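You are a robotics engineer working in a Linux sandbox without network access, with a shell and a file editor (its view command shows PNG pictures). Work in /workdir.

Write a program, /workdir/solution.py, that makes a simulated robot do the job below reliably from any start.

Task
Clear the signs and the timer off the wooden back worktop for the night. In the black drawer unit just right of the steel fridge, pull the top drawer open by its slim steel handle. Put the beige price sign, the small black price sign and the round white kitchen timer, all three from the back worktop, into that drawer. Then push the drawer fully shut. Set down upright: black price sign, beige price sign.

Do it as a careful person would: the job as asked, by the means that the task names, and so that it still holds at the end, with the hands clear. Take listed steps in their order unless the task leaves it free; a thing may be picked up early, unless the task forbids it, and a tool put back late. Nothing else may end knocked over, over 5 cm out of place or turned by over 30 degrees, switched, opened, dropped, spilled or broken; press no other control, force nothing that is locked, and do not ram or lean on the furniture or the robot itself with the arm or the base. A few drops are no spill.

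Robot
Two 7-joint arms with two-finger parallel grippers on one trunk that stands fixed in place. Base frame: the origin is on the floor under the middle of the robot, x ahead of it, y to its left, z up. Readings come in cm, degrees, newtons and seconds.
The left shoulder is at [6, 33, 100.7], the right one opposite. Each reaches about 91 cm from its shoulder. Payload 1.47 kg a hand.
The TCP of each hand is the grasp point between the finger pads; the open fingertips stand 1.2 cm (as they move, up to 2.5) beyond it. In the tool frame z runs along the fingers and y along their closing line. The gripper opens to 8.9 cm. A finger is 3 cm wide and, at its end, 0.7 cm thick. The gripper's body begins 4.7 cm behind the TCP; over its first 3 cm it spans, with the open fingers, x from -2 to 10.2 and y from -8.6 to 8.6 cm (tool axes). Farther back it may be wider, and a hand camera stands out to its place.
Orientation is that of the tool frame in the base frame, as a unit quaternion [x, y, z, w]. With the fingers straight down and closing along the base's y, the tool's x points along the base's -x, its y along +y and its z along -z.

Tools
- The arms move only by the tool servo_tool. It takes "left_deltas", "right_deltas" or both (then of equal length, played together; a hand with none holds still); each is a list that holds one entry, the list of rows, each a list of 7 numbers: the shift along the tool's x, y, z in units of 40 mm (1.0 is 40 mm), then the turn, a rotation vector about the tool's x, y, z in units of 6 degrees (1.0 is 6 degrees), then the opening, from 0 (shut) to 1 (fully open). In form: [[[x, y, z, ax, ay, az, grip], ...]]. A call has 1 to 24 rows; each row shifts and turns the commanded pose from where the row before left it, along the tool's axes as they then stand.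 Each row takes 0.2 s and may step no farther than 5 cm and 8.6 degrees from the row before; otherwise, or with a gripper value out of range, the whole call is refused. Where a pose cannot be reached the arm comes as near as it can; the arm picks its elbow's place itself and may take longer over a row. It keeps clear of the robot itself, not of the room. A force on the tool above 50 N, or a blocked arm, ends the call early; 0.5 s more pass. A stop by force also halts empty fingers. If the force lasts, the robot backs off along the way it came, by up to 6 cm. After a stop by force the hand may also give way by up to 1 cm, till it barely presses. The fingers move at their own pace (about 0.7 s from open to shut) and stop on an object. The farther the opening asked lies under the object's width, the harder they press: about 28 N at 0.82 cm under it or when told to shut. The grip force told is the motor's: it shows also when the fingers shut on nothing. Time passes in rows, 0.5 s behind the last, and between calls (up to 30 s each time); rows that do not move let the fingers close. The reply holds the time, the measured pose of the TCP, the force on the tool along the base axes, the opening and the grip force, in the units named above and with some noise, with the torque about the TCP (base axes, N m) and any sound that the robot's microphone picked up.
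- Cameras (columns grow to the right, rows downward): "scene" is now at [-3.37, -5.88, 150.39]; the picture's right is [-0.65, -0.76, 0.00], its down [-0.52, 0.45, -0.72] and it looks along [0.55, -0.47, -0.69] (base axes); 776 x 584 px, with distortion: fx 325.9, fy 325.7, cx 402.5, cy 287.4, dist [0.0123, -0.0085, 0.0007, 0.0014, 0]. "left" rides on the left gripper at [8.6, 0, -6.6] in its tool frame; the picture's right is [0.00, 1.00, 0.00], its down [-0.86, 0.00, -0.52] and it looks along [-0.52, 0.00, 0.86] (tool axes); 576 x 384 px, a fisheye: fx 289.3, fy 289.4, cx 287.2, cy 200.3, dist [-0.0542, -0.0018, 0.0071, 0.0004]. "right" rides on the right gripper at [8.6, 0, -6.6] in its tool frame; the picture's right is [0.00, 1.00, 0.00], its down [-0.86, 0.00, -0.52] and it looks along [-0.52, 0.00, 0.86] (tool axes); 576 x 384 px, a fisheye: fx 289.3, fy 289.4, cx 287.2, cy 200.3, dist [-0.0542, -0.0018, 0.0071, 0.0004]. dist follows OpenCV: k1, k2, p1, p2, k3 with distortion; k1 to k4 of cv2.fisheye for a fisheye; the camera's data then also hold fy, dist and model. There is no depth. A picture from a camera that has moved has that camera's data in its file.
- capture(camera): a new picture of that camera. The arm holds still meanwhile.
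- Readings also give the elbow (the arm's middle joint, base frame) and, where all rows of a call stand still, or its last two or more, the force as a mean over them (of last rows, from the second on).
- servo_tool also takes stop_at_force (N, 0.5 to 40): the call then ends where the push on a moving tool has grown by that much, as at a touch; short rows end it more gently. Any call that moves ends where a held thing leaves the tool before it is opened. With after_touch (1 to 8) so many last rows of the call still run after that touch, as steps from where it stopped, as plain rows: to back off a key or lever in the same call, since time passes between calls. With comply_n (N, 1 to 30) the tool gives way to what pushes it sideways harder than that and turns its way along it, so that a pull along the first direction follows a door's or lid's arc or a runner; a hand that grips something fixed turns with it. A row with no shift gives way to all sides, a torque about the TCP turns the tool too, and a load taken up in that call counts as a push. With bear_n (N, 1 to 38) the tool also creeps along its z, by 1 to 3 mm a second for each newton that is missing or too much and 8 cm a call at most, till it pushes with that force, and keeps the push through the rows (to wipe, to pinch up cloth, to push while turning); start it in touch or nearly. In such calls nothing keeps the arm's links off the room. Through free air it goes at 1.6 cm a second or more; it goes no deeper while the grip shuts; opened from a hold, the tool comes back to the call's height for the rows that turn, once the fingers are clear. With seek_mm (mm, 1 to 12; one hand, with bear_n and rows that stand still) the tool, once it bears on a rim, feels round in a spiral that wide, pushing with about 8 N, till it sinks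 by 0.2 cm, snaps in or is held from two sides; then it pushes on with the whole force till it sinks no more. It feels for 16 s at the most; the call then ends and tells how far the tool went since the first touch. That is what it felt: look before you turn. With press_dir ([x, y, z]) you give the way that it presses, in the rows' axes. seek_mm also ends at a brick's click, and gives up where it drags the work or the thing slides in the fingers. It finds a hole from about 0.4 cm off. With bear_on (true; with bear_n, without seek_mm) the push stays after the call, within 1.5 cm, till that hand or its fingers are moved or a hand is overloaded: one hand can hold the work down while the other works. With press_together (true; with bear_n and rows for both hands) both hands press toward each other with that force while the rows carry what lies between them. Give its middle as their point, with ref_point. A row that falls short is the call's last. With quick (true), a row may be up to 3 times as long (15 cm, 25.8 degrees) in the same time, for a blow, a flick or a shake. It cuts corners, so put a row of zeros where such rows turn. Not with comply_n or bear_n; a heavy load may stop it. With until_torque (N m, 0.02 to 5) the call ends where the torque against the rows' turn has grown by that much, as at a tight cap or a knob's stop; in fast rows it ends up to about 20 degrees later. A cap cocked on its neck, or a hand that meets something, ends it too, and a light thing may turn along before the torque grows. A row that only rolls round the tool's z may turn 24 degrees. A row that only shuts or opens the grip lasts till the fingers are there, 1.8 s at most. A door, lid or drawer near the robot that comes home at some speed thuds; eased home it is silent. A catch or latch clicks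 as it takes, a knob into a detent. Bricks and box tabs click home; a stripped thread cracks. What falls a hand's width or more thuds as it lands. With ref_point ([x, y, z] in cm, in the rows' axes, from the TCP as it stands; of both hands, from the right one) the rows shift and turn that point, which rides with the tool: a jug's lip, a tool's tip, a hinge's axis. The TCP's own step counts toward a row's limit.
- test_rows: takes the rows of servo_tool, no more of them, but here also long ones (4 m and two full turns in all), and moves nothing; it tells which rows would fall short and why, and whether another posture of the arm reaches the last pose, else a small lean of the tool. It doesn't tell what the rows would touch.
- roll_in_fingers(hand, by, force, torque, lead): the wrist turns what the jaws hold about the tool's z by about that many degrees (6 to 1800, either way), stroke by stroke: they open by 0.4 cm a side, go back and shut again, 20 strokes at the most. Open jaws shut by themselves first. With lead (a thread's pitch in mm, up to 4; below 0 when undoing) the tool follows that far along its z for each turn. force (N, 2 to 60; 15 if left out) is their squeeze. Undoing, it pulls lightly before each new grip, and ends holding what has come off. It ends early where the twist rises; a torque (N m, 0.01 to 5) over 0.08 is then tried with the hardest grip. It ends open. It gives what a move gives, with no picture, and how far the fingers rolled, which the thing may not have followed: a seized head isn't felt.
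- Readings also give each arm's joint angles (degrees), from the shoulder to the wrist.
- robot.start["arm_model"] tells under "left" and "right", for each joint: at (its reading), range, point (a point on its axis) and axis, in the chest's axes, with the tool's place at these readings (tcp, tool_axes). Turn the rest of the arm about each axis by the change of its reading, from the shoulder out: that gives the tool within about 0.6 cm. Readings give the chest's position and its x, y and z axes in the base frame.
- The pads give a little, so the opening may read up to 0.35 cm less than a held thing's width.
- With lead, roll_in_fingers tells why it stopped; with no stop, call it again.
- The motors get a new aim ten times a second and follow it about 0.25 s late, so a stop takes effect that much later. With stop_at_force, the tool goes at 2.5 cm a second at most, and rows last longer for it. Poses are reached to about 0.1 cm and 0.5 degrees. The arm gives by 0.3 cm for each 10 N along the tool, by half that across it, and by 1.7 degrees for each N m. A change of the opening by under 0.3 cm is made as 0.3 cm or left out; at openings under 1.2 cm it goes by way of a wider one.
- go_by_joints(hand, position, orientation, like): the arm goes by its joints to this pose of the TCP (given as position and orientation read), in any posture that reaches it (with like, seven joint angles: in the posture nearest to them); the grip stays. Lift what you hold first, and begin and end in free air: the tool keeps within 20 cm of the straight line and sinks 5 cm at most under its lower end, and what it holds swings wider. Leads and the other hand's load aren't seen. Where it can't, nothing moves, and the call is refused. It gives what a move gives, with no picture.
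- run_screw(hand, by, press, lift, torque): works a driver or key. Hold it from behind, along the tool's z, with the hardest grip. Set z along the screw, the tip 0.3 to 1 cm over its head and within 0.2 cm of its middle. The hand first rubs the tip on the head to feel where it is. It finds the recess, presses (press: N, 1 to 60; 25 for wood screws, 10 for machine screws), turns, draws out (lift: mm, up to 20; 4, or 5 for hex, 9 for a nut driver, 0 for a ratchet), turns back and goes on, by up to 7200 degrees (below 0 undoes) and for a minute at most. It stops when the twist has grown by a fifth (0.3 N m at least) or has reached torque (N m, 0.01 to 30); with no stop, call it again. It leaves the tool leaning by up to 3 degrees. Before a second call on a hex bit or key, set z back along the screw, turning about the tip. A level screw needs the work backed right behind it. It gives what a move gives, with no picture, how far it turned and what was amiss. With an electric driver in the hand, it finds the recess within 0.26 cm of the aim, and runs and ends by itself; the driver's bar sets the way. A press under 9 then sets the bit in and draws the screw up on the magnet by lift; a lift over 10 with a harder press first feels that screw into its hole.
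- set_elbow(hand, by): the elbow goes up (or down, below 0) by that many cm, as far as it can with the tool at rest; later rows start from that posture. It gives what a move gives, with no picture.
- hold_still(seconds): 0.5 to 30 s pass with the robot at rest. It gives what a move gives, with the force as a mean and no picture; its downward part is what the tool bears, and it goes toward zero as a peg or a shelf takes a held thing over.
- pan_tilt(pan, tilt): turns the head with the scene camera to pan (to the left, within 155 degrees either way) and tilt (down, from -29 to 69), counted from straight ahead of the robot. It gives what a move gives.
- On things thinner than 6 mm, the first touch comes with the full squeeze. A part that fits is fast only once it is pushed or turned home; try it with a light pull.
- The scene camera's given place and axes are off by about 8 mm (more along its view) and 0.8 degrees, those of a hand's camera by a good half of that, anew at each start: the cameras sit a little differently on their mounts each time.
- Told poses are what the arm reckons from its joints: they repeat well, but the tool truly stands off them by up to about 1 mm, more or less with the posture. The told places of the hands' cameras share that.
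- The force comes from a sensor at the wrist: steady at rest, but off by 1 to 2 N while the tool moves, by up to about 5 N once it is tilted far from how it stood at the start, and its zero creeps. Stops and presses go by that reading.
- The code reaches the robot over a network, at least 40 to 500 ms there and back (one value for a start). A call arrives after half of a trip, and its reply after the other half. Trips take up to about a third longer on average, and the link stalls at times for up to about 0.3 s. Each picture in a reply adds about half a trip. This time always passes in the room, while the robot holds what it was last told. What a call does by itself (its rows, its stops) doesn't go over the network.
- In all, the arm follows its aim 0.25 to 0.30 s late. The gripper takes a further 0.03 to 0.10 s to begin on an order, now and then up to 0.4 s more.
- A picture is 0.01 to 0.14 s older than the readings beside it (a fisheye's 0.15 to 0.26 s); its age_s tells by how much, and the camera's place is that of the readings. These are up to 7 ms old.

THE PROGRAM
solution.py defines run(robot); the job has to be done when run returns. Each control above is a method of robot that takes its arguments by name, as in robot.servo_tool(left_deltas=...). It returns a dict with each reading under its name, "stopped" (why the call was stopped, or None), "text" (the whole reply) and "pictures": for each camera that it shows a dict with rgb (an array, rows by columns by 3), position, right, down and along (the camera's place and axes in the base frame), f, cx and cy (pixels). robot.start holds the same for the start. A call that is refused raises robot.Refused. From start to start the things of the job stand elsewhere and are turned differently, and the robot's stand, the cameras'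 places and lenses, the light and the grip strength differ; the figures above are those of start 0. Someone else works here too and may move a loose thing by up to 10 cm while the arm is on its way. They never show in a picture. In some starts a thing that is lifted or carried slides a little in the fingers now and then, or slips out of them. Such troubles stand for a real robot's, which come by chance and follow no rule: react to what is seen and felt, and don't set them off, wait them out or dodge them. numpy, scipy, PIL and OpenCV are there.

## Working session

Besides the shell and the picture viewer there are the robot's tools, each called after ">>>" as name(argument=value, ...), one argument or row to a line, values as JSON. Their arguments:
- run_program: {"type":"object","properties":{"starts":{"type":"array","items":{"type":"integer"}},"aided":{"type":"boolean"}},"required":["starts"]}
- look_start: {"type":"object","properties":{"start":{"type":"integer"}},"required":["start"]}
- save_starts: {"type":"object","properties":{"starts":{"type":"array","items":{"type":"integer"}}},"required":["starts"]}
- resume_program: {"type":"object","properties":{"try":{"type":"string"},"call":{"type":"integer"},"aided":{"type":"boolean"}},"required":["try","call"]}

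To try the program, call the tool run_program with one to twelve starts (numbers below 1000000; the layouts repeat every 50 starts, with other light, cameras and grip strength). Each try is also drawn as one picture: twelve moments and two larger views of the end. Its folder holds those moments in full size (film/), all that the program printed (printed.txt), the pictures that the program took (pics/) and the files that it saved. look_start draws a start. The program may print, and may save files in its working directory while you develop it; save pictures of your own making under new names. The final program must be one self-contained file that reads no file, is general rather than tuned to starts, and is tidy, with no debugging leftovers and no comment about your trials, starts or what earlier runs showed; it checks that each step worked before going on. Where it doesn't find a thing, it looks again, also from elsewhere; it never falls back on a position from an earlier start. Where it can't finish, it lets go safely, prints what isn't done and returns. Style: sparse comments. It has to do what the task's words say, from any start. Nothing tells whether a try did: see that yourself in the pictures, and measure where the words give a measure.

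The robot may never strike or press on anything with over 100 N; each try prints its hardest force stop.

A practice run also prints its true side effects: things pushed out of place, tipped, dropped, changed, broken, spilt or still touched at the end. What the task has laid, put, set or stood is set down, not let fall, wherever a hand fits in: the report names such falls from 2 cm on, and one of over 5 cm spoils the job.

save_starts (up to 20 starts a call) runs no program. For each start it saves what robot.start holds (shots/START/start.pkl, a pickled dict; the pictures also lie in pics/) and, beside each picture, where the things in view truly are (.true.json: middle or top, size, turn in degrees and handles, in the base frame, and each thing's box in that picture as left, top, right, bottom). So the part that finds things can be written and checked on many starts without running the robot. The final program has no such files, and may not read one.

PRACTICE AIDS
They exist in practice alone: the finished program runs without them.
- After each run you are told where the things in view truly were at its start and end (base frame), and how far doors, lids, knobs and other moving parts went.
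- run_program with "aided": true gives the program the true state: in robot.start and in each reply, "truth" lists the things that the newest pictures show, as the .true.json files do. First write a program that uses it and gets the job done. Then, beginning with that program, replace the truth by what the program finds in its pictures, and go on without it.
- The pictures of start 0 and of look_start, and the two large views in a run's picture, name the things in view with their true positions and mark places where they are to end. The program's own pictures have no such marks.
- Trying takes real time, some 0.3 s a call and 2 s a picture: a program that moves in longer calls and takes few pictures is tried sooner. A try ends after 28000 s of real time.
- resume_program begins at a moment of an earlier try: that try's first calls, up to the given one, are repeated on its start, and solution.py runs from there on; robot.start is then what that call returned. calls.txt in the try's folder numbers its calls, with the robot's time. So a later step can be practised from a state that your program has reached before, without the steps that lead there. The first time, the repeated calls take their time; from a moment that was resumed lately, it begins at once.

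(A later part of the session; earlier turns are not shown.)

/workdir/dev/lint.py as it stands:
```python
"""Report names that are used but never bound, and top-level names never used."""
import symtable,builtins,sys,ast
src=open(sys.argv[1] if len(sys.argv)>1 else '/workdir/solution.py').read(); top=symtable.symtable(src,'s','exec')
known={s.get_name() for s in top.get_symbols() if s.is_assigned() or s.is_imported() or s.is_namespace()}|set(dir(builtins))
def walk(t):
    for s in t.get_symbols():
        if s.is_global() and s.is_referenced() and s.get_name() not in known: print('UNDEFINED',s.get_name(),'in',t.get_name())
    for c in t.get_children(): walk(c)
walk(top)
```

```bash
cd /workdir; for r in runs/029_*; do echo "== ${r#*start}"; grep '^[A-Z]' $r/notes.txt | sed 's/  */ /g' | cut -c1-150; done
```

```text
== 61
DROP beige sign 17 [ -2.7 -0.4 93.1 -120.7 0.4 0.1]
SHOVE 5 [-6.9 -0.1] beige sign right 1.06 [-10.2 0.4 76.8 102.8] on its face
TIP beige sign True right 4.27 [-10.1 0.6 76.8 -77.4] 
DROP black sign 22 [-13.6 13.1 88.9 -75.1 24.8 -0.3]
SHOVE 0 [ 3.8 -3.8] black sign left 1.96 [ -9.2 10.9 76.8 -111. ] on its back
TIP black sign True left 0.46 [ -12.3 13.4 76.8 -102.1] 
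DROP timer 8 [ 7.5 -23.7 93.1 -0.2 -0.3 0. ]
NOT PICKED timer 8.87 t 464.30
== 62
ALARM beige sign 13
NOT PICKED beige sign 4.54 t 139.10
DROP beige sign 20 [-16.5 -8.8 95.2 -64.9 -34.9 -0.1]
TIP beige sign True left 1.98 [ -8.5 -8.2 76.8 135.6] on its face
DROP black sign 20 [-13.1 -12.5 93.1 -90.7 1.9 0.1]
SHOVE 5 [-4.3 3.8] black sign right 0.29 [-14.8 -12.3 76.8 -24.5] on its back
TIP black sign True right 1.13 [-16.2 -15.3 76.8 -25.8] 
DROP timer 22 [-11.1 11.5 89.2 -14.8 24.5 -0. ]
== 63
DROP beige sign 21 [ -11.3 12.5 103.2 -120. -0.1 -0.3]
TIP beige sign True right 0.56 [-17.3 4. 76.8 -72. ] 
DROP black sign 17 [ 0.4 -4.8 93.2 142.3 -0. -0. ]
UNCONFIRMED black sign
WRONG black sign true [ 4.5 -12.3 77.7] -112.00 mine [ 2. 8.6 91.9] [ -1. 8.4 91. -85.9] on its back
UNCONFIRMED black sign
WRONG black sign true [ 4.5 -12.3 77.7] -112.00 mine [33.3 0.1 93.8] [33.3 -1.1 91. 1. ] 
UNCONFIRMED black sign
WRONG black sign true [ 4.5 -12.3 77.7] -112.00 mine [ 40.4 -11.4 93.8] [ 41.6 -11.6 91. 82.2] 
DROP timer 14 [ 1.7 -15.2 93.3 3.4 -11.8 -0. ]
ALARM timer 56
NOT PICKED timer 8.89 t 569.20
UNCONFIRMED black sign
WRONG black sign true [ 4.5 -12.3 77.7] -112.00 mine [36. -1. 93.8] [ 36.3 0.1 91. 165.8] 
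UNCONFIRMED black sign
WRONG black sign true [ 4.5 -12.3 77.7] -112.00 mine [ 40.2 -12.3 91.9] [ 37.1 -12.3 91. -89.3] on its back
UNCONFIRMED black sign
WRONG black sign true [ 4.5 -12.3 77.7] -112.00 mine [ 40.5 -13.2 93.8] [ 41.6 -13.2 91. 92.5] 
== 64
DROP beige sign 14 [ 6.7 -11.2 94.1 2.8 -21.1 -0.3]
DROP black sign 14 [ 0.1 5.5 93.2 -83.4 0. -0.2]
DROP timer 20 [-7.6 10.3 93.2 -0.2 0.3 0.1]
== 65
DROP beige sign 14 [ 2.4 -10.5 93.5 -44.8 -11.8 -0.2]
DROP black sign 8 [ 0.8 -0.4 93.6 -53.5 -12.1 -0. ]
DROP timer 22 [ -13.8 -12.8 89.2 -105.4 24.9 0.4]
== 66
STOP left 143.30 [-9.3 3. 98.4] [] stopped in row 6 (left hand): the held thing left the tool; the commanded pose is now the measured one
DROP beige sign 20 [ -6. 8.1 94.7 91.9 -30.6 -0.1]
TIP beige sign True right 4.51 [-3.2 1.5 76.8 54.2] 
TIP beige sign True right 4.56 [-3.1 1.5 76.8 53.5] 
TIP beige sign True right 5.05 [-3. 1.6 76.8 53.3] 
TIP beige sign True right 4.74 [-3.1 1.7 76.8 54.5] 
TIP beige sign True right 5.32 [-3. 1.6 76.8 54.2] 
TIP beige sign True right 5.99 [-2.9 1.6 76.8 54.1] 
TIP beige sign True right 5.14 [-3. 1.8 76.8 53.9] 
TIP beige sign True right 5.81 [-2.9 1.8 76.8 53.6] 
STOP right 507.90 [-2.5 0.4 83.7] ['stop_at_force'] stopped in row 4 (right hand): the force on the tool changed by as much as was asked; the commande
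SHOVE 5 [-4.8 -0.6] beige sign right 3.02 [ -2.7 1.8 76.8 -126.2] on its face
STOP right 538.30 [-2.4 1.7 83.1] ['stop_at_force'] stopped in row 4 (right hand): the force on the tool changed by as much as was asked; the commande
SHOVE 5 [-5.1 2.8] beige sign right 3.86 [ -2.4 1.9 76.8 -126. ] on its face
STOP right 566.00 [-1.3 -0.8 83.4] ['stop_at_force'] stopped in row 4 (right hand): the force on the tool changed by as much as was asked; the command
SHOVE 5 [-6.4 0.1] beige sign right 5.75 [ -1.1 1.1 76.8 -127.3] on its face
DROP black sign 20 [-13.2 8.7 93.2 -80.5 -0.1 -0.2]
TIP black sign True left 0.21 [-14.5 7.3 76.8 -73.9] 
DROP timer 22 [ -7.3 -14.8 90.1 0. -35.2 0.1]
== 68
DROP beige sign 8 [ 18.2 -28.1 93.6 -29.1 5.5 0.1]
DROP black sign 22 [ -6.2 -17.4 90.7 -15.5 -35.2 -0.4]
UNCONFIRMED black sign
WRONG black sign true [-14.8 -16.4 80.6] 156.00 mine [-20.2 -18.3 77.1] [-17.2 -17.5 76.8 104.6] on its face
UNCONFIRMED black sign
WRONG black sign true [-14.8 -16.4 80.6] 156.00 mine [32.8 0.6 93.8] [ 32.8 1.7 91. 179. ] 
UNCONFIRMED black sign
WRONG black sign true [-14.8 -16.4 80.6] 156.00 mine [35.2 3.4 91.3] [ 34.9 6.5 91. -174.2] on its face
DROP timer 22 [-12.6 -7.3 90.1 -14.6 45. -0.6]
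WRONG black sign true [-14.9 -17.1 80.6] 164.00 mine [35.1 8.5 91.3] [ 34.8 11.5 91. -173.9] on its face
UNCONFIRMED black sign
WRONG black sign true [-14.9 -17.1 80.6] 164.00 mine [35.1 8.5 91.3] [35.5 5.5 91. 7.9] on its face
UNCONFIRMED black sign
WRONG black sign true [-14.9 -17.1 80.6] 164.00 mine [35. 8.5 91.3] [35.5 5.5 91. 8.8] on its face
UNCONFIRMED black sign
WRONG black sign true [-14.9 -17.1 80.6] 164.00 mine [35.3 3.4 91.3] [ 34.9 6.4 91. -172.3] on its face
== 69
DROP beige sign 21 [ -12.4 8.7 93.2 -119.8 25. -0.1]
SHOVE 5 [-5.5 -0.8] beige sign left 4.46 [ -7.5 12.4 76.8 -158.7] on its back
TIP beige sign True left 0.45 [ -9. 16.6 76.8 -159.1] 
DROP black sign 22 [ -8.1 -1.2 89.1 120.4 25.1 -0.4]
TIP black sign True left 0.21 [-10.4 -2. 76.8 138.4] 
DROP timer 22 [-9. 2.7 90.2 90.1 45. -0.2]
```

```bash
cd /workdir; grep -n "beige\|press\|STOP" runs/029_start66/notes.txt | sed -n '5,22p' | sed 's/  */ /g' | cut -c1-130; grep "sight black" runs/029_start68/notes.txt | sed 's/  */ /g' | sed -n '4,22p' | cut -c1-140; grep "sight timer" runs/029_start6[2458]/notes.txt | grep "on its" | sed 's/  */ /g; s/runs.029_start//; s/.notes.txt//' | cut -c1-120
```

```text
16:picked beige sign 0.30 t 132.70
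17:STOP left 143.30 [-9.3 3. 98.4] [] stopped in row 6 (left hand): the held thing left the tool; the commanded pose is now the me
18:DROP beige sign 20 [ -6. 8.1 94.7 91.9 -30.6 -0.1]
19: sight beige sign [14] [ 3.5 -3.4 76.8 54.7] on its face [191, 116, 87]
20: sight beige sign [14, 15] [ 3.5 -3.3 76.8 54.2] on its face [376, 137, 63]
21: press 3.60 [-2.8 0.5 83.4] 0.00
22:TIP beige sign True right 4.51 [-3.2 1.5 76.8 54.2] 
23: sight beige sign [16] [ 3.6 -3.4 76.8 54.3] on its face [258, 105, 42]
24: sight beige sign [16, 17] [ -3.1 1.5 76.8 -126.5] on its face [493, 72, 70]
25: press 3.80 [-2.8 0.5 83.4] 0.00
26:TIP beige sign True right 4.56 [-3.1 1.5 76.8 53.5] 
27: sight beige sign [18] [ 3.7 -3.4 76.8 54.2] on its face [263, 106, 55]
28: sight beige sign [18, 19] [ -3. 1.6 76.8 -126.7] on its face [501, 78, 69]
29: press 4.20 [-2.6 0.6 83.4] 0.00
30:TIP beige sign True right 5.05 [-3. 1.6 76.8 53.3] 
31: sight beige sign [20] [ 3.7 -3.4 76.8 54.5] on its face [251, 108, 54]
32: sight beige sign [20, 21] [ -3.1 1.7 76.8 -125.5] on its face [393, 73, 48]
33: press 3.70 [-2.7 0.7 83.3] 0.00
 sight black sign [22] [-17.2 -17.5 76.8 104.6] on its face [62, 60, 41]
 sight black sign [22, 23] [-17.2 -17.5 76.8 104.6] on its face [48, 42, 35]
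 sight black sign [22, 23, 24] [ -20. -17.3 76.8 -166.6] on its back [68, 57, 38]
 sight black sign [22, 23, 24, 25] [-15.5 -17.7 76.8 -92.7] [77, 38, 36]
 sight black sign [26, 27, 28, 29, 30, 31, 32, 33, 34] [35.3 0.3 91. 6.9] on its face [94, 88, 63]
 sight black sign [35] [ 32.8 1.7 91. 179. ] [55, 45, 40]
 sight black sign [35, 36] [ 34.4 10.6 91. -14.9] on its face [60, 54, 32]
 sight black sign [35, 36, 37] [ 34.7 11.2 91. -172. ] on its face [87, 43, 27]
 sight black sign [35, 36, 37, 38] [35.1 0.6 91. 2.1] on its face [124, 63, 43]
 sight black sign [39, 40, 41, 42, 43, 44, 45, 46, 47] [ 41.6 -11.6 91. 81.4] [145, 116, 49]
 sight black sign [48] [35.5 0.6 91. 5.8] on its face [60, 42, 20]
 sight black sign [48, 49] [33.9 0.7 91. 9.5] [67, 66, 19]
 sight black sign [48, 49, 50] [33.8 1. 91. 4.9] [61, 31, 7]
 sight black sign [48, 49, 50, 51] [34.1 -0.6 91. -1. ] [113, 90, -2]
 sight black sign [59] [ 34.9 16.8 91. -179.2] on its back [77, 48, 44]
 sight black sign [59, 60] [35.4 5.6 91. 5.7] on its face [97, 77, 73]
 sight black sign [59, 60, 61] [ 34.4 10.3 91. -12.6] on its face [125, 72, 72]
 sight black sign [59, 60, 61, 62] [35.4 5.6 91. 6.1] on its face [172, 70, 69]
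 sight black sign [63] [35.6 5.4 91. 7.8] on its face [48, 45, 40]
62: sight timer [33] [-18. 12.1 76.8 109.9] on its back [122, 57]
62: sight timer [33, 34] [ -18.2 12. 76.8 -160. ] on its back [226, 33]
64: sight timer [31] [-7.6 -1.5 76.8 6.1] on its back [213, 42]
64: sight timer [31, 32] [-7.6 -1.6 76.8 6.3] on its back [304, 36]
65: sight timer [30] [ -6.3 -4.9 76.8 151.3] on its back [121, 26]
65: sight timer [30, 31] [ -6.2 -5. 76.8 154.2] on its back [245, 29]
68: sight timer [55] [-16.9 -11.3 76.8 -62.9] on its back [174, 46]
68: sight timer [55, 56] [-16.9 -11.4 76.8 -64.1] on its back [366, 29]
```

```bash
cd /workdir; ls; wc -l src/*; cat dev/build.sh; ls runs | tail -30
```

```text
__pycache__
dev
old
pics
runs
shots
solution.py
src
start0
tab.py
  429 src/a_geom.py
  344 src/b_plan.py
  255 src/c_vision.py
  116 src/d_body.py
  226 src/e_watch.py
  234 src/f_job.py
   18 src/x_drop.py
   95 src/y_debug.py
 1717 total
#!/bin/bash
cd /workdir/src; cat "$@" > /workdir/solution.py; python3 -m py_compile /workdir/solution.py && wc -l /workdir/solution.py
python3 /workdir/dev/lint.py
022_start60
022_start62
022_start64
022_start65
022_start66
022_start72
022_start78
023_start66
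024_start66
025_start53
026_start50
026_start51
026_start52
026_start54
026_start55
026_start56
026_start57
026_start58
026_start59
026_start60
027_start52
028_start52
029_start61
029_start62
029_start63
029_start64
029_start65
029_start66
029_start68
029_start69
```

```bash
cd /workdir; cat src/a_geom.py src/b_plan.py
```

```text
"""Put the two price signs and the kitchen timer into the top drawer and shut it.

Lengths are in cm, angles in degrees, poses are 4x4 matrices (often in batches).
The work is done in the counter's frame, which is found in the pictures: its origin
is on the floor under the worktop's front edge, level with the middle of the drawer
unit; x points to the wall, y to the left, z up.
"""
import copy
from collections import namedtuple
from itertools import islice

import cv2
import numpy as np
from scipy.spatial import cKDTree
from scipy.spatial.transform import Rotation

HANDS = ('left', 'right')
OTHER = {'left': 'right', 'right': 'left'}
TIMER, BLACK, BEIGE, MUG, JUG = 'timer', 'black sign', 'beige sign', 'mug', 'jug'
WORKTOP, DRAWER_FLOOR, HANDLE_HEIGHT = 91.0, 76.8, 80.5
OPEN = 8.9
FINGERTIP = 2.47
BELOW = np.array([0, 0, -1.0])
# Clear L-shaped stands: width, length of the leaning plate, depth of the foot, lean.
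STANDS = {BEIGE: (12.0, 8.25, 4.0, 12.0), BLACK: (7.8, 5.9, 2.55, 16.0)}
UPRIGHT, ON_BACK, ON_FACE = 'upright', 'on its back', 'on its face'
ATTITUDES = {BEIGE: (UPRIGHT, ON_BACK, ON_FACE), BLACK: (UPRIGHT, ON_BACK, ON_FACE), TIMER: (UPRIGHT, ON_BACK),
             MUG: (UPRIGHT,), JUG: (UPRIGHT,)}
TIMER_RADIUS, TIMER_HEIGHT = 3.1, 6.3
GRIP_WIDTHS = {BEIGE: 0.3, BLACK: 0.3, TIMER: 6.2}
OPENINGS = {BEIGE: (3.0, 4.6, 6.8, OPEN), BLACK: (3.0, 4.6, 6.8, OPEN), TIMER: (OPEN,)}
RELEASES = {BEIGE: 3.6, BLACK: 3.6, TIMER: 8.4}
HANDLE_OPENING = 3.4
# Twists and rocks that a pinch may give a sign, and the least that such a plan costs.
PINCH_KINDS = [((0,), (0,), 0), ((-30, -15, 0, 15, 30), (-24, -12, 0, 12, 24), 5),
               ((-45, -30, -15, 0, 15, 30, 45), (-48, -36, 36, 46, 56, 64), 9)]

# Furniture, as x, y and z ranges.
WORKTOP_SLAB = (0, 60, -77, 250, 87.5, WORKTOP)
CLUTTER = (0, 42, -38, 41, WORKTOP, 101.5)
FURNITURE = [
    (4, 60, -77, 250, 0, 87.5),         # cabinets
    (0, 60, -77, 250, 87.5, 88.5),      # worktop's overhang
    (-1, 4, -11, 11, 0, 68),            # lower drawer handles
    (-1, 4, 24.5, 250, 0, 87.5),        # fridge
    (-1, 4, -77, -62, 0, 87.5),         # cupboard handle
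    (5.5, 60, -74, -38, 91, 103),       # oven base
    (1, 60, -74, -37.5, 103, 166),      # oven
    (-4, 1, -73, -38, 132.5, 136.5),    # oven handle
    (4, 60, 41, 130, 91, 147),          # espresso machine
    (-4, 4, 58, 130, 104, 135),         # its levers
    (34, 60, 24, 41, 91, 126),          # milk carton and grinder
    (41.3, 49, -17.2, -6.8, 91, 106),   # sugar
    (41, 60, -29, 15, 114, 146),        # shelf and vase
    (58, 70, -77, 250, 91, 220),        # wall
    (0, 60, -77, 52, 164, 220),         # hood
    (-200, 60, -200, -110, 0, 200),     # display case
    (-200, -112, -200, 250, 0, 200),    # front counter
]
# The robot's plate, mast and head, in its base frame.
PLATE = (-13, 17.5, -46, 46, 66, 74.5)
MAST = [(-13.5, -6.5, -3.5, 3.5, 74, 146), (-16, 2, -9, 9, 141, 160)]

# Capsules round the right arm at zero angles, from the shoulder: link, two ends, radius.
ARM_CAPSULES = [
    (0, (0, 0, -22), (0, 0, -12), 6.0), (1, (0, -4, 0), (0, 4, 0), 5.4), (1, (0, -1, -7), (0, -1, -7), 5.2),
    (2, (0, 8, 0), (0, 7, 9), 5.2), (2, (0, 2, 11), (0, 0, 20), 5.0),
    (3, (2, 1, 24), (5.2, 3, 29.3), 4.9), (3, (5.2, -2.5, 29.3), (5.2, -2.5, 29.3), 4.9),
    (4, (5.2, -7.5, 29.3), (-2.5, -6.5, 37), 4.6), (4, (-2.5, -1, 39), (-2.5, 0, 49), 4.9),
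    (5, (-2.5, -3, 53), (-2.5, -6.3, 57), 3.5), (5, (-2.5, -6.3, 60), (-2.5, -6, 63.5), 4.0),
    (6, (-2.5, -2, 63.5), (-2.5, 2.5, 63.5), 4.3), (6, (-6, 1, 64), (-6.5, 0, 67.5), 4.4),
    (6, (-10.1, 0, 63), (-10.1, 0, 69), 4.3),
]
# Balls round the gripper's body and camera, in the tool frame: x, y, z, radius.
PALM_BALLS = [(x, y, -6.5, 2.3) for x in (-0.7, 0.7) for y in (-3.2, 0, 3.2)] + [
    (0, -2.2, -9.5, 3.3), (0, 2.2, -9.5, 3.3), (0, -1.4, -13, 3.8), (0, 1.4, -13, 3.8), (0, 0, -17, 4.1),
    (0, -4.8, -16.4, 1.2), (0, 4.8, -16.4, 1.2), (-4.2, 0, -10, 2.5), (6, 0, -10.6, 1.3), (9, 0, -8.2, 2.4)]
# Balls along a finger: x, y outward from the pad, z from the tip, radius.
FINGER_BALLS = [(x, r, z, r) for z, r in ((-0.4, 0.4), (-1.3, 0.55)) for x in (-1.1, 0, 1.1)] + [
    (x, r, z, r) for z, r in ((-2.4, 0.7), (-3.5, 0.8)) for x in (-0.8, 0.8)] + [
    (0, 1.5, -4.9, 1.3), (0, 2.6, -5.6, 1.4)]
FINGER_MARGIN, PALM_MARGIN, ARM_MARGIN = 0.3, 0.7, 1.6
JOINT_LOW = np.array([-170, -85, -150, 27, -168, -82, -170.0])
JOINT_HIGH = np.array([170, 110, 150, 160, 168, 150, 170.0])
JOINT_LEVER = np.radians([70, 70, 40, 50, 25, 27, 12])


class Failure(Exception):
    pass


def unit(v):
    return v / np.maximum(np.linalg.norm(v, axis=-1, keepdims=True), 1e-9)


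def angle_between(directions, other):
    return np.degrees(np.arccos(np.clip(directions @ other, -1, 1)))


def grid(*axes):
    return [a.ravel() for a in np.meshgrid(*axes, indexing='ij')]


def stack(*parts):
    return np.stack(np.broadcast_arrays(*parts), -1).astype(float)


def pose(p=(0, 0, 0), R=np.eye(3)):
    p, R = np.asarray(p, float), np.asarray(R, float)
    T = np.zeros(np.broadcast_shapes(p.shape[:-1], R.shape[:-2]) + (4, 4))
    T[..., :3, :3], T[..., :3, 3], T[..., 3, 3] = R, p, 1
    return T


def shift(x=0, y=0, z=0):
    return pose(stack(x, y, z))


def turn(axis, degrees):
    i = 'xyz'.index(axis)
    j, k = (i + 1) % 3, (i + 2) % 3
    a = np.radians(degrees)
    T = pose(np.zeros(np.shape(a) + (3,)))
    T[..., j, j] = T[..., k, k] = np.cos(a)
    T[..., k, j], T[..., j, k] = np.sin(a), -np.sin(a)
    return T


def level(rows, z=0):
    """Poses from rows of x, y and yaw."""
    rows = np.asarray(rows, float)
    return shift(rows[..., 0], rows[..., 1], z) @ turn('z', rows[..., 2])


def inverse(T):
    R = np.swapaxes(T[..., :3, :3], -1, -2)
    return pose(-(R @ T[..., :3, 3:])[..., 0], R)


def apply(T, points):
    return np.asarray(points) @ np.swapaxes(T[..., :3, :3], -1, -2) + T[..., None, :3, 3]


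def rotation_vector(T):
    return Rotation.from_matrix(T[..., :3, :3]).as_rotvec(degrees=True)


def apart(A, B):
    """Distance and angle between two poses."""
    D = inverse(A) @ B
    return np.linalg.norm(D[:3, 3]), np.linalg.norm(rotation_vector(D))


DOWN = turn('y', 180)
HAND_CAMERA = pose((8.6, 0, -6.6)) @ turn('y', -31.1) @ turn('z', 90)


class Solid:
    """A box, grown by `rim` in its own x and y; a cylinder is a grown line."""

    def __init__(self, ranges, frame=np.eye(4), rim=0.0):
        low, high = np.reshape(ranges, (3, 2)).T
        self.frame = frame @ pose((low + high) / 2)
        self.half, self.rim = (high - low) / 2, rim
        reach = np.abs(self.frame[:3, :3]) @ (self.half + (rim, rim, 0))
        self.low, self.high = self.frame[:3, 3] - reach, self.frame[:3, 3] + reach

    def distance(self, points):
        d = np.abs((points - self.frame[:3, 3]) @ self.frame[:3, :3]) - self.half
        side = np.hypot(np.maximum(d[..., 0], 0), np.maximum(d[..., 1], 0)) - self.rim
        side += np.minimum(np.maximum(d[..., 0], d[..., 1]), 0)
        outside = np.hypot(np.maximum(side, 0), np.maximum(d[..., 2], 0))
        return outside + np.minimum(np.maximum(side, d[..., 2]), 0)


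def gaps(centres, radii, solids, enough=3.0):
    """For each set of balls, its distance from each solid."""
    gap = np.full((len(centres), len(solids) + 1), enough)
    if len(centres):
        low = centres.min(0) - radii[:, None] - enough
        high = centres.max(0) + radii[:, None] + enough
        for i, solid in enumerate(solids):
            near = np.all((low < solid.high) & (high > solid.low), 1)
            if near.any():
                gap[:, i] = np.minimum((solid.distance(centres[:, near]) - radii[near]).min(1), enough)
    return gap


def drawer_solids(out):
    frame = shift(-out)
    return [Solid(r, frame) for r in [
        (4, 5.8, -24, 24, 69, 87.5), (5.8, 6.9, -21.2, 21.2, 74, 84.4),
        (5.8, 50, 20, 21.2, 74, 84.4), (5.8, 50, -21.2, -20, 74, 84.4),
        (-0.6, 0.6, -10, 10, 79.9, 81.1), (0, 4, 7.5, 8.5, 80, 81), (0, 4, -8.5, -7.5, 80, 81)]]


def supports(out):
    return [Solid(WORKTOP_SLAB), Solid((5.8, 50, -21, 21, 74, DRAWER_FLOOR), shift(-out))]


def in_drawer(T):
    return bool(T[2, 3] < WORKTOP - 5)


def thing_solids(name, T):
    """A sign's frame is at the middle of its plate's lower edge, y to the back."""
    if name in STANDS:
        width, length, depth, lean = STANDS[name]
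        return [Solid((-width / 2, width / 2, -0.25, 0.25, 0, length), T @ turn('x', -lean)),
                Solid((-width / 2, width / 2, 0, depth, 0, 0.3), T)]
    if name == TIMER:
        return [Solid((0, 0, 0, 0, 0, TIMER_HEIGHT), T, TIMER_RADIUS)]
    return [Solid((0, 0, 0, 0, 0, 10), T, 4.2), Solid((0, 7, 0, 0, 1, 9.5), T, 1.2)]


def resting(name, attitude):
    """A thing's pose in a level frame; a fallen sign has the edge that it tips over on the frame's x axis."""
    if attitude == UPRIGHT:
        return np.eye(4)
    if name == TIMER:
        return shift(0, TIMER_HEIGHT / 2, TIMER_RADIUS) @ turn('x', 90)
    _, length, depth, lean = STANDS[name]
    if attitude == ON_FACE:
        return turn('z', 180) @ turn('x', 90 + lean)
    top = apply(turn('x', -lean), [(0, 0, length)])[0]
    return turn('x', -90 - np.degrees(np.arctan2(depth - top[1], top[2]))) @ shift(y=-depth)


def attitude_of(name, T):
    """How the thing lies, and the level frame that it lies in."""
    attitude = max(ATTITUDES[name], key=lambda a: resting(name, a)[2, :3] @ T[2, :3])
    return attitude, T @ inverse(resting(name, attitude))


def thing_balls(name):
    if name not in STANDS:
        angle, z = grid(np.radians(np.arange(0, 360, 30)), (0.6, 3.1, 5.7))
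        return stack(2.55 * np.cos(angle), 2.55 * np.sin(angle), z, 0.6)
    width, length, depth, lean = STANDS[name]
    across = np.linspace(0.3 - width / 2, width / 2 - 0.3, 7)
    x, z = grid(across, np.linspace(0.3, length - 0.3, 4))
    points = np.vstack([apply(turn('x', -lean), stack(x, 0, z)), stack(across, depth - 0.3, 0.3)])
    return np.column_stack([points, np.full(len(points), 0.3)])


def middle(name, T):
    return apply(T, thing_balls(name)[:, :3]).mean(0)


def turned_round(name, T):
    """A sign that lies on its face looks the same end for end."""
    centre = apply(T @ turn('x', -STANDS[name][3]), [(0, 0, STANDS[name][1] / 2)])[0]
    return pose(centre) @ turn('z', 180) @ pose(-centre) @ T


def gripper_balls(width):
    """Balls round the gripper at this opening, their radii with the margin to keep."""
    tip = 1.2 + np.sqrt(5.5 ** 2 - (width / 2 - 0.85) ** 2) - 4.16
    finger = np.array(FINGER_BALLS) + (0, width / 2, tip, FINGER_MARGIN)
    knuckle = (0, 4.0 + 3.1 * width / OPEN, -4.4 - 2.2 * width / OPEN, 1.4 + FINGER_MARGIN)
    side = np.vstack([finger, knuckle])
    return np.vstack([side, side * (1, -1, 1, 1), np.array(PALM_BALLS) + (0, 0, 0, PALM_MARGIN)])


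def ball_clearance(balls, poses, solids):
    flat = poses.reshape(-1, 4, 4)
    return gaps(apply(flat, balls[:, :3]), balls[:, 3], solids).min(1).reshape(poses.shape[:-2])


class Arm:
    def __init__(self, start, hand):
        model = start['arm_model'][hand]
        chest = pose(start['chest position'], np.transpose(start['chest axes']))
        axes = unit(np.array(model['axis']) @ chest[:3, :3].T)
        points = apply(chest, model['point'])
        tool = chest @ pose(model['tcp'], Rotation.from_matrix(np.transpose(model['tool_axes'])).as_matrix())
        for i in reversed(range(7)):
            R = Rotation.from_rotvec(-model['at'][i] * axes[i], degrees=True).as_matrix()
            back = pose(points[i] - R @ points[i], R)
            axes[i + 1:], points[i + 1:], tool = axes[i + 1:] @ R.T, apply(back, points[i + 1:]), back @ tool
        self.axes, self.points, self.zero = axes, points, tool
        self.cross = np.cross(np.eye(3), axes[:, None])
        self.mount = np.eye(4)
        mirror = (1, -1 if hand == 'left' else 1, 1)
        balls = [(link, *(points[0] + p * mirror), radius) for link, a, b, radius in ARM_CAPSULES
                 for p in np.linspace(a, b, 1 + int(np.ceil(np.linalg.norm(np.subtract(a, b)) / 4.6)))]
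        self.link, self.shape = np.array(balls)[:, 0].astype(int), np.array(balls)[:, 1:]
        spread = np.random.default_rng(0).normal(size=(60000, 7)) * (60, 35, 35, 45, 55, 50, 130)
        q = spread + (10, 15, 0, 95, 0, 45, 0)
        self.library = q[np.all((q > JOINT_LOW) & (q < JOINT_HIGH), 1)]
        self.index = cKDTree(self.features(self.tool(self.library)))

    @staticmethod
    def features(T):
        return np.concatenate([T[:, :3, 3], 25 * T[:, :3, 2], 14 * T[:, :3, 0]], 1)

    @property
    def shoulder(self):
        return apply(self.mount, self.points[:1])[0]

    def links(self, q):
        q = np.radians(np.atleast_2d(q))[..., None, None]
        R = np.eye(3) + np.sin(q) * self.cross + (1 - np.cos(q)) * (self.cross @ self.cross)
        joints = pose(self.points - (R @ self.points[..., None])[..., 0], R)
        links = [np.broadcast_to(self.mount, (len(q), 4, 4))]
        for i in range(7):
            links.append(links[-1] @ joints[:, i])
        return np.stack(links, 1)

    def tool(self, q):
        return self.links(q)[:, 7] @ self.zero

    def within_reach(self, T):
        s = apply(inverse(T), self.shoulder[None])[..., 0, :]
        return np.hypot(np.hypot(s[..., 0], s[..., 1]) - 7.6, s[..., 2] + 24.7) < 64.8

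    def seeds(self, T, count):
        return self.library[self.index.query(self.features(inverse(self.mount) @ T), count)[1]]

    def solve(self, T, q, steps=25):
        """Damped least squares from q; gives the angles and whether they reach T."""
        q = np.array(q, float)
        error = np.zeros(len(q))
        todo = np.arange(len(q))
        for _ in range(steps):
            if not len(todo):
                break
            links = self.links(q[todo])
            now = links[:, 7] @ self.zero
            spin = rotation_vector(T[todo] @ np.swapaxes(pose(R=now[:, :3, :3]), 1, 2))
            miss = np.concatenate([T[todo, :3, 3] - now[:, :3, 3], 25 * np.radians(spin)], 1)
            error[todo] = np.linalg.norm(miss, axis=1)
            axes = (links[:, 1:, :3, :3] @ self.axes[..., None])[..., 0]
            points = apply(links[:, 1:], self.points[:, None])[:, :, 0]
            J = np.concatenate([np.cross(axes, now[:, None, :3, 3] - points), 25 * axes], 2)
            damping = (0.3 + 3 * error[todo])[:, None, None] * np.eye(6)
            step = J @ np.linalg.solve(np.swapaxes(J, 1, 2) @ J + damping, miss[..., None])
            q[todo] = np.clip(q[todo] + np.degrees(step[..., 0]), JOINT_LOW - 4, JOINT_HIGH + 4)
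            todo = todo[error[todo] > 0.03]
        return q, (error < 0.1) & np.all((q > JOINT_LOW - 3) & (q < JOINT_HIGH + 3), 1)

    def follow(self, ways, q):
        """Joint paths along rows of poses, starting near q, and whether they hold."""
        q, good = self.solve(ways[:, 0], q, 35)
        path = [q]
        for i in range(1, ways.shape[1]):
< truncated lines 347-517 >
...ding) @ turn('y', 180 + slant) @ shift(z=-back)
    cost = (slant / 55) ** 2 + 0.5 * back + 0.5 * np.abs(height - 2.8)
    tools = np.repeat(tools[:, None], 3, 1)
    return np.broadcast_to(T, tools.shape), tools, np.full(tools.shape[:2], 7.0), cost


def grasps(arm, hand, name, pinches, room, bases, others):
    """The pinches that the arm can make, each with its way in from free air."""
    stages, tools, spans, cost = pinches
    if not len(cost):
        return []
    T, walls, solids = stages[0, 0], room + others, room + bases + others
    up = (T @ turn('x', -STANDS[name][3]))[:3, 2] if name in STANDS else np.array([0, 0, 1.0])
    rise, back = np.array([5.5, 5.5, 5.5, 3.7, 1.8, 0]), np.array([5, 2.5, 0, 0, 0, 0])
    ways = np.concatenate([pose(rise[:, None] * up) @ tools[:, :1] @ shift(z=-back), tools[:, -1:]], 1)
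    index = np.nonzero(arm.within_reach(ways).all(1) & np.isfinite(cost))[0]
    hold = inverse(stages[:, -1]) @ tools[:, -1]
    shut = gripper_balls(GRIP_WIDTHS[name])
    palm = ball_clearance(shut[-len(PALM_BALLS):], hold[index], thing_solids(name, np.eye(4))) + 1.0
    gap = np.minimum(ball_clearance(shut, tools[index, -1], solids), palm)
    index, gap = index[gap > 0], gap[gap > 0]
    swept = ball_clearance(thing_balls(name), stages[index, ::2], walls)
    gap = np.minimum(gap, np.where(swept < swept[:, :1] - 0.1, swept, 3).min(1))
    found = []
    for opening in OPENINGS[name]:
        fits = (gap > 0) & (spans[index, 0] < opening) & (spans[index, 0] > opening - 5)
        some, balls = index[fits], gripper_balls(opening)
        around = np.minimum(ball_clearance(balls, ways[some, :-1], walls).min(1),
                            ball_clearance(balls, ways[some, -2], bases) * 3)
        inside = ball_clearance(balls[:-len(PALM_BALLS)], ways[some, :-1], thing_solids(name, T)).min(1)
        total = cost[some] + tightness(np.minimum(gap[fits], around)) + tightness(inside + 0.1) + 0.05 * opening
        best = cheapest(total, 480)
        best = np.concatenate([best[:100], best[100::5]])
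        which, path, strain = postures(arm, ways[some[best], ::-1], opening, solids)
        total = total[best[which]] + strain
        for k in cheapest(total, 300):
            i = some[best[which[k]]]
            found.append(Grasp(hand, ways[i, :-1], path[k, ::-1], opening, tools[i], spans[i],
                               stages[i, -1], hold[i], total[k]))
    return found


def distinct(name, candidates, count):
    def differ(a, b):
        if name == TIMER:
            return np.abs(a.hold[2, :3] - b.hold[2, :3]).max() > 0.1
        return np.abs(a.path[-1] - b.path[-1])[3:].max() > 14

    chosen = []
    for grasp in sorted(candidates, key=lambda g: g.cost):
        if all(grasp.hand != g.hand or differ(grasp, g) for g in chosen):
            chosen.append(grasp)
            if len(chosen) == count:
                break
    return chosen


def drawer_spots(name, out, reserved):
    x, y, yaw = grid(np.arange(9.5 - out, -2, 2.0), np.arange(-15, 16, 2.5), np.arange(-180, 180, 15))
    spots = stack(x, y, DRAWER_FLOOR, yaw, 0, 0)
    crowding = np.clip(1.5 - ball_clearance(thing_balls(name), placed(spots), reserved), 0, 2)
    return spots, 0.05 * (15 - np.abs(y)) + 2 * crowding


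def worktop_spots(name, arms, tried):
    """Places near the front where a thing can be taken afresh from above."""
    x, y, yaw = grid((6.5, 10, 14, 18), np.arange(-27, 34, 4), np.arange(-180, 180, 15))
    costs = []
    for arm in arms.values():
        dx, dy = x - arm.shoulder[0], y - arm.shoulder[1]
        across = np.abs(np.sin(np.arctan2(dy, dx) - np.radians(yaw))) * (name in STANDS)
        costs.append(np.maximum(np.hypot(dx, dy) - 60, 0) * (0.15 + 0.4 * across))
    again = sum(np.maximum(14 - np.hypot(x - T[0, 3], y - T[1, 3]), 0) for T in tried)
    return stack(x, y, WORKTOP, yaw, 0, 0), np.min(costs, 0) + 0.2 * np.maximum(-18 - y, 0) + again


def plan_carry(arm, q, name, seat, hold, spots, room, bases, others):
    """A way that keeps the thing low and over the worktop or the drawer, to one of the spots.

    Ways are rows of the tool's place and the thing's yaw, rock and roll.
    """
    width, release = GRIP_WIDTHS[name], RELEASES[name]
    walls, solids, wrist = room + others, room + bases + others, pose(R=hold[:3, :3])
    thing, shut = thing_balls(name), gripper_balls(width)
    ends, cost = spots
    gap = ball_clearance(thing, placed(ends), walls)
    ends, cost = ends[gap > 1.2], (cost + 0.5 * (3 - gap) ** 2)[gap > 1.2]
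    tool = placed(ends) @ hold
    ends[:, :3] = tool[:, :3, 3]
    floor = ball_clearance(shut, tool, bases)
    gap = ball_clearance(gripper_balls(release), shift(z=np.array([0, 4, 8])) @ tool[:, None], walls).min(1)
    cost = cost + tightness(np.where((floor > -0.2) & arm.within_reach(shift(z=9) @ tool), gap - 0.5, -1))
    start = np.concatenate([(seat @ hold)[:3, 3], placement(seat)[3:]])
    swing = (ends[:, 3] - start[3] + 180) % 360 - 180
    ends, swing = np.tile(ends, (2, 1)), np.concatenate([swing, swing - 360 * np.sign(swing)])
    ends[:, 3] = start[3] + swing
    cost = np.tile(cost, 2) + np.abs(swing) / 150
    best = np.concatenate([cheapest(np.where(np.round(swing / 30) == k, cost, np.inf), 60)[::4] for k in range(-8, 9)])
    if not len(best):
        return None
    ends, cost = ends[best], cost[best]
    direct = placed(sweep([np.tile(start, (len(ends), 1)), ends], [9])) @ wrist
    path, good = arm.follow(direct, np.tile(q, (len(ends), 1)))
    cost[good] += path_cost(arm, path[good, -1:], release, solids)
    best = cheapest(np.where(good, cost, np.inf), 30)[::3]
    if not len(best):
        return None

    pick, height, retreat, early, lane = grid(best, (0, 5.5, 10), (0, 8), (0, 0.6), (0, 1))
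    ends, cost = ends[pick], cost[pick] + 0.25 * height + 0.03 * retreat
    first = np.tile(start, (len(pick), 1))
    lifted = first + (0, 0, 1.6, 0, 0, 0)
    raised, above = lifted.copy(), ends.copy()
    raised[:, :2] -= retreat[:, None] * (seat @ hold)[:2, 2]
    raised[:, 2] = above[:, 2] = max(WORKTOP + hold[2, 3], start[2]) + 2.2 + height
    via = raised + early[:, None] * (above - raised)
    via[:, 0] = np.minimum(raised[:, 0], np.maximum(ends[:, 0], 4))
    via[:, 1] = np.where(lane, ends[:, 1], np.clip(raised[:, 1], -15, 15))
    keys = [first, lifted, raised, via, above, ends]
    fine = placed(sweep(keys, (1, 8, 22, 18, 10))) @ wrist
    gap = np.minimum(ball_clearance(thing, fine @ inverse(hold), walls), ball_clearance(shut, fine, walls))
    slid = ball_clearance(thing, shift(z=-3.5) @ fine @ inverse(hold), others)
    gap = np.minimum(gap, np.maximum(slid, 0) + 0.7)
    gap += np.maximum(1.2 - gap[:, :1], 0) * np.clip(1.5 - np.arange(gap.shape[1]) / 16, 0, 1)
    under = ball_clearance(thing, fine[:, 1:-4] @ inverse(hold), bases).min(1)
    cost = cost + tightness(np.where(under > 0.3, gap.min(1) - 0.6, -1))
    for best in np.split(cheapest(cost, len(cost)), [20, 70]):
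        if len(best):
            ways = placed(sweep([key[best] for key in keys], (1, 3, 8, 8, 4))) @ wrist
            path, good = arm.follow(ways, np.tile(q, (len(best), 1)))
            total = np.where(good, cost[best], np.inf)
            total[good] += path_cost(arm, path[good], width, solids)
            for k in cheapest(total, 1):
                return Carry(ways[k], ways[k, -1] @ inverse(hold), total[k])
    return None


def plan_stroke(arms, start, goal, rooms):
    """The hold on the handle that takes the drawer farthest from `start` toward `goal`."""
    pitch, swing, side, flip = grid((15, 25, 35, 45, 55, 62), np.arange(-45, 46, 15), (-4, 0, 4), (0, 180))
    hold = shift(0, side, HANDLE_HEIGHT) @ turn('y', 90 + pitch) @ turn('z', 90) @ turn('y', swing) @ turn('z', flip)
    hold = hold @ shift(z=-0.3)
    cost = ((pitch - 48) / 22) ** 2 + (swing / 40) ** 2 + 0.05 * np.abs(side)
    balls, retreat = gripper_balls(HANDLE_OPENING), shift(z=-np.array([7.0, 3.5, 0]))
    front = ball_clearance(balls, hold[:, None] @ retreat, drawer_solids(0)[:4]).min(1)
    for end in np.linspace(goal, start, 7)[:-1]:
        outs = np.linspace(start, end, 8)
        ways = np.concatenate([shift(-start) @ hold[:, None] @ retreat[:-1], shift(-outs) @ hold[:, None],
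                               shift(-end) @ hold[:, None] @ retreat[1::-1]], 1)
        found = []
        for hand, arm in arms.items():
            solids = rooms[hand] + supports(0)
            tight = cost + tightness(np.minimum(front, ball_clearance(balls, ways, solids).min(1)))
            index = cheapest(tight, 300)
            which, path, strain = postures(arm, ways[index], HANDLE_OPENING, solids, 6)
            for k, out in ((1, start), (5, outs[3]), (9, end)):
                strain += tightness(arm.clearance(path[:, k], HANDLE_OPENING, drawer_solids(out), hand=False))
            total = tight[index[which]] + strain
            found += [(total[k], hand, ways[index[which[k]]], path[k], end) for k in cheapest(total, 5)]
        for _, *stroke in sorted(found, key=lambda f: f[0]):
            yield stroke


def plan_touch(arms, frame, points, leans, overhang, rooms, own=()):
    """The cheapest way to lead the shut fingertips through the points; they reach `overhang` behind them."""
    lean, slant, roll = grid(leans, np.arange(-45, 46, 15), (0, 90, 180, 270))
    half = np.where(roll % 180, 1.5, 0.7)
    tip = shift(y=np.minimum(overhang - half, half - 0.45)) @ turn('x', lean) @ turn('y', 180 + slant) @ turn('z', roll)
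    ways = frame @ pose(points) @ (tip @ shift(z=-FINGERTIP))[:, None]
    balls, found = gripper_balls(0), []
    cost = (slant / 35) ** 2 + ((lean - np.mean(leans)) / np.ptp(leans) * 2) ** 2 + 2 * np.maximum(overhang - 2 * half, 0)
    cost += tightness(ball_clearance(balls, ways[:, -2], own) + 2.0)
    for hand, arm in arms.items():
        total = cost + tightness(ball_clearance(balls, ways, rooms[hand]).min(1))
        best = cheapest(np.where(arm.within_reach(ways).all(1), total, np.inf), 40)
        which, path, strain = postures(arm, ways[best], 0, rooms[hand], 3)
        total = total[best[which]] + strain
        found += [Touch(hand, ways[best[which[k]]], path[k], total[k]) for k in cheapest(total, 1)]
    return min(found, key=lambda touch: touch.cost, default=None)


def crest(name, attitude):
    """The highest edge of a fallen sign, in its level frame."""
    return apply(resting(name, attitude), [(0, STANDS[name][2] * (attitude == ON_FACE), 0)])[0]


def standing(name, attitude, frame):
    """Where a fallen sign comes to stand when it is tipped onto its foot."""
    return frame @ (shift(y=-STANDS[name][2] - 0.5) if attitude == ON_BACK else turn('z', 180))


def plan_righting(arms, name, attitude, frame, rooms):
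    """Bearing on the crest of a fallen sign and drawing it away from the plate tips the sign onto its foot."""
    depth, upright = STANDS[name][2], standing(name, attitude, frame)
    if ball_clearance(thing_balls(name), upright[None], rooms['left'])[0] < 0.8:
        return None
    end = (0, -depth - 0.5, -SINK[attitude] * depth)
    points = crest(name, attitude) + np.array([(0, 0, 9), (0, 0, 2), (0, 0, 0), end, (0, end[1] - 1, 9)])
    if attitude == ON_BACK:
        return plan_touch(arms, frame, points, (-10, 0, 10, 20), 0.9, rooms)
    return plan_touch(arms, frame, points, (-10, 0, 10, 20), 0.6 * depth, rooms, thing_solids(name, upright)[:1])


def plan_shoves(arms, name, attitude, frame, rooms, places):
    """Ways to bring a fallen sign to a near place with room to right it, each with the force to bear on it.

    The fingers push its foot from behind, or drag it by its plate or its crest.
    """
    width, length, _, lean = STANDS[name]
    moves = places - apply(frame, [(0, 2, 0)])[0] * (1, 1, 0) - (0, 0, frame[2, 3])
    body = resting(name, attitude)
    gap = ball_clearance(thing_balls(name), pose(moves) @ frame @ body, rooms['left'])
    for move in moves[cheapest(np.linalg.norm(moves, axis=1) + 3 * tightness(gap - 1.0), 14)]:
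        righting = np.linalg.norm(move) > 1.5 and plan_righting(arms, name, attitude, pose(move) @ frame, rooms)
        if not righting or righting.cost > 6:
            continue
        move = move @ frame[:3, :3]
        on_crest = attitude == ON_BACK and move[1] > 0
        point = apply(body @ turn('x', -lean), [(0, 0, 0 if on_crest else 0.4 * length)])[0]
        pushes = [((side * width, 0, 0.8), move + (0, 0.9, 0), 15, -0.9, 0) for side in (0, -0.3, 0.3)]
        for point, way, tilt, overhang, force in pushes * (unit(move)[1].item() > 0.6) + [(point, move, 45, 0.8, 5)]:
            steps = np.array([0.5 * way + (0, 0, 11), (0, 0, 2.5 if force else 5), (0, 0, 0), way, way + (0, 0, 11)])
            shove = plan_touch(arms, frame, point + steps, np.arange(-tilt, tilt + 1, 15), overhang, rooms)
            if shove:
                yield shove, force
                break


def rest_posture(arm, partner, room):
    """A folded posture that leaves the other arm and the head's view free."""
    swing, lean, bend, wrist = grid(np.arange(-90, 91, 15), (-35, -20), (95, 120, 145), (25, 55, 90))
    q = stack(swing, lean, 0, bend, 0, wrist, 0)
    x, y, z = grid((-25, 0, 25), (-25, 0, 25), (85, 105, 125))
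    sources = [partner.shoulder, partner.shoulder + (0, 0, 25), apply(arm.mount, [(-3, 0, 150)])[0]]
    busy = np.concatenate([np.linspace(source, stack(x, y, z), 8).reshape(-1, 3) for source in sources])
    distance = cKDTree(busy).query(arm.balls(q, OPEN)[0][:, arm.link.tolist().index(3):])[0]
    gap = arm.clearance(q, OPEN, room)
    cost = np.maximum(32 - distance, 0).mean(1) + 0.5 * np.maximum(25 - distance.min(1), 0) + np.abs(swing) / 25
    return q[np.argmin(cost + tightness(gap - 1.2))]


def plan_views(arms, target, distance, wish, rooms, now):
    """Hands and postures from which a hand camera looks at the target; `wish` prices the directions to look in."""
    heading, pitch = grid(np.arange(-90, 91, 15), np.arange(25, 80, 10))
    lines = pose(target) @ turn('z', heading) @ turn('y', 90 + pitch)
    k, farther, roll = grid(np.arange(len(lines)), (0, 5, 11), (-40, 0, 40, 180))
    tools = lines[k] @ shift(z=-distance - farther) @ turn('z', roll - 90) @ turn('x', -6) @ inverse(HAND_CAMERA)
    cost, found = wish(lines[:, :3, 2])[k] + (farther / 8) ** 2 + np.abs(roll) / 80, []
    for hand, arm in arms.items():
        gap = ball_clearance(gripper_balls(OPEN), tools, rooms[hand])
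        total = np.where(arm.within_reach(tools), cost + tightness(gap - 1.5), np.inf)
        best = cheapest(total, 300)
        best = np.concatenate([best[:50], best[50::5]])
        which, path, strain = postures(arm, tools[best, None], OPEN, rooms[hand], 3)
        total = total[best[which]] + 2 * strain + joint_distance(path[:, 0], now[hand]) / 60
        found += [(total[k], hand, path[k, 0]) for k in cheapest(total, 2)]
    return [view[1:] for view in sorted(found, key=lambda f: f[0])]
```

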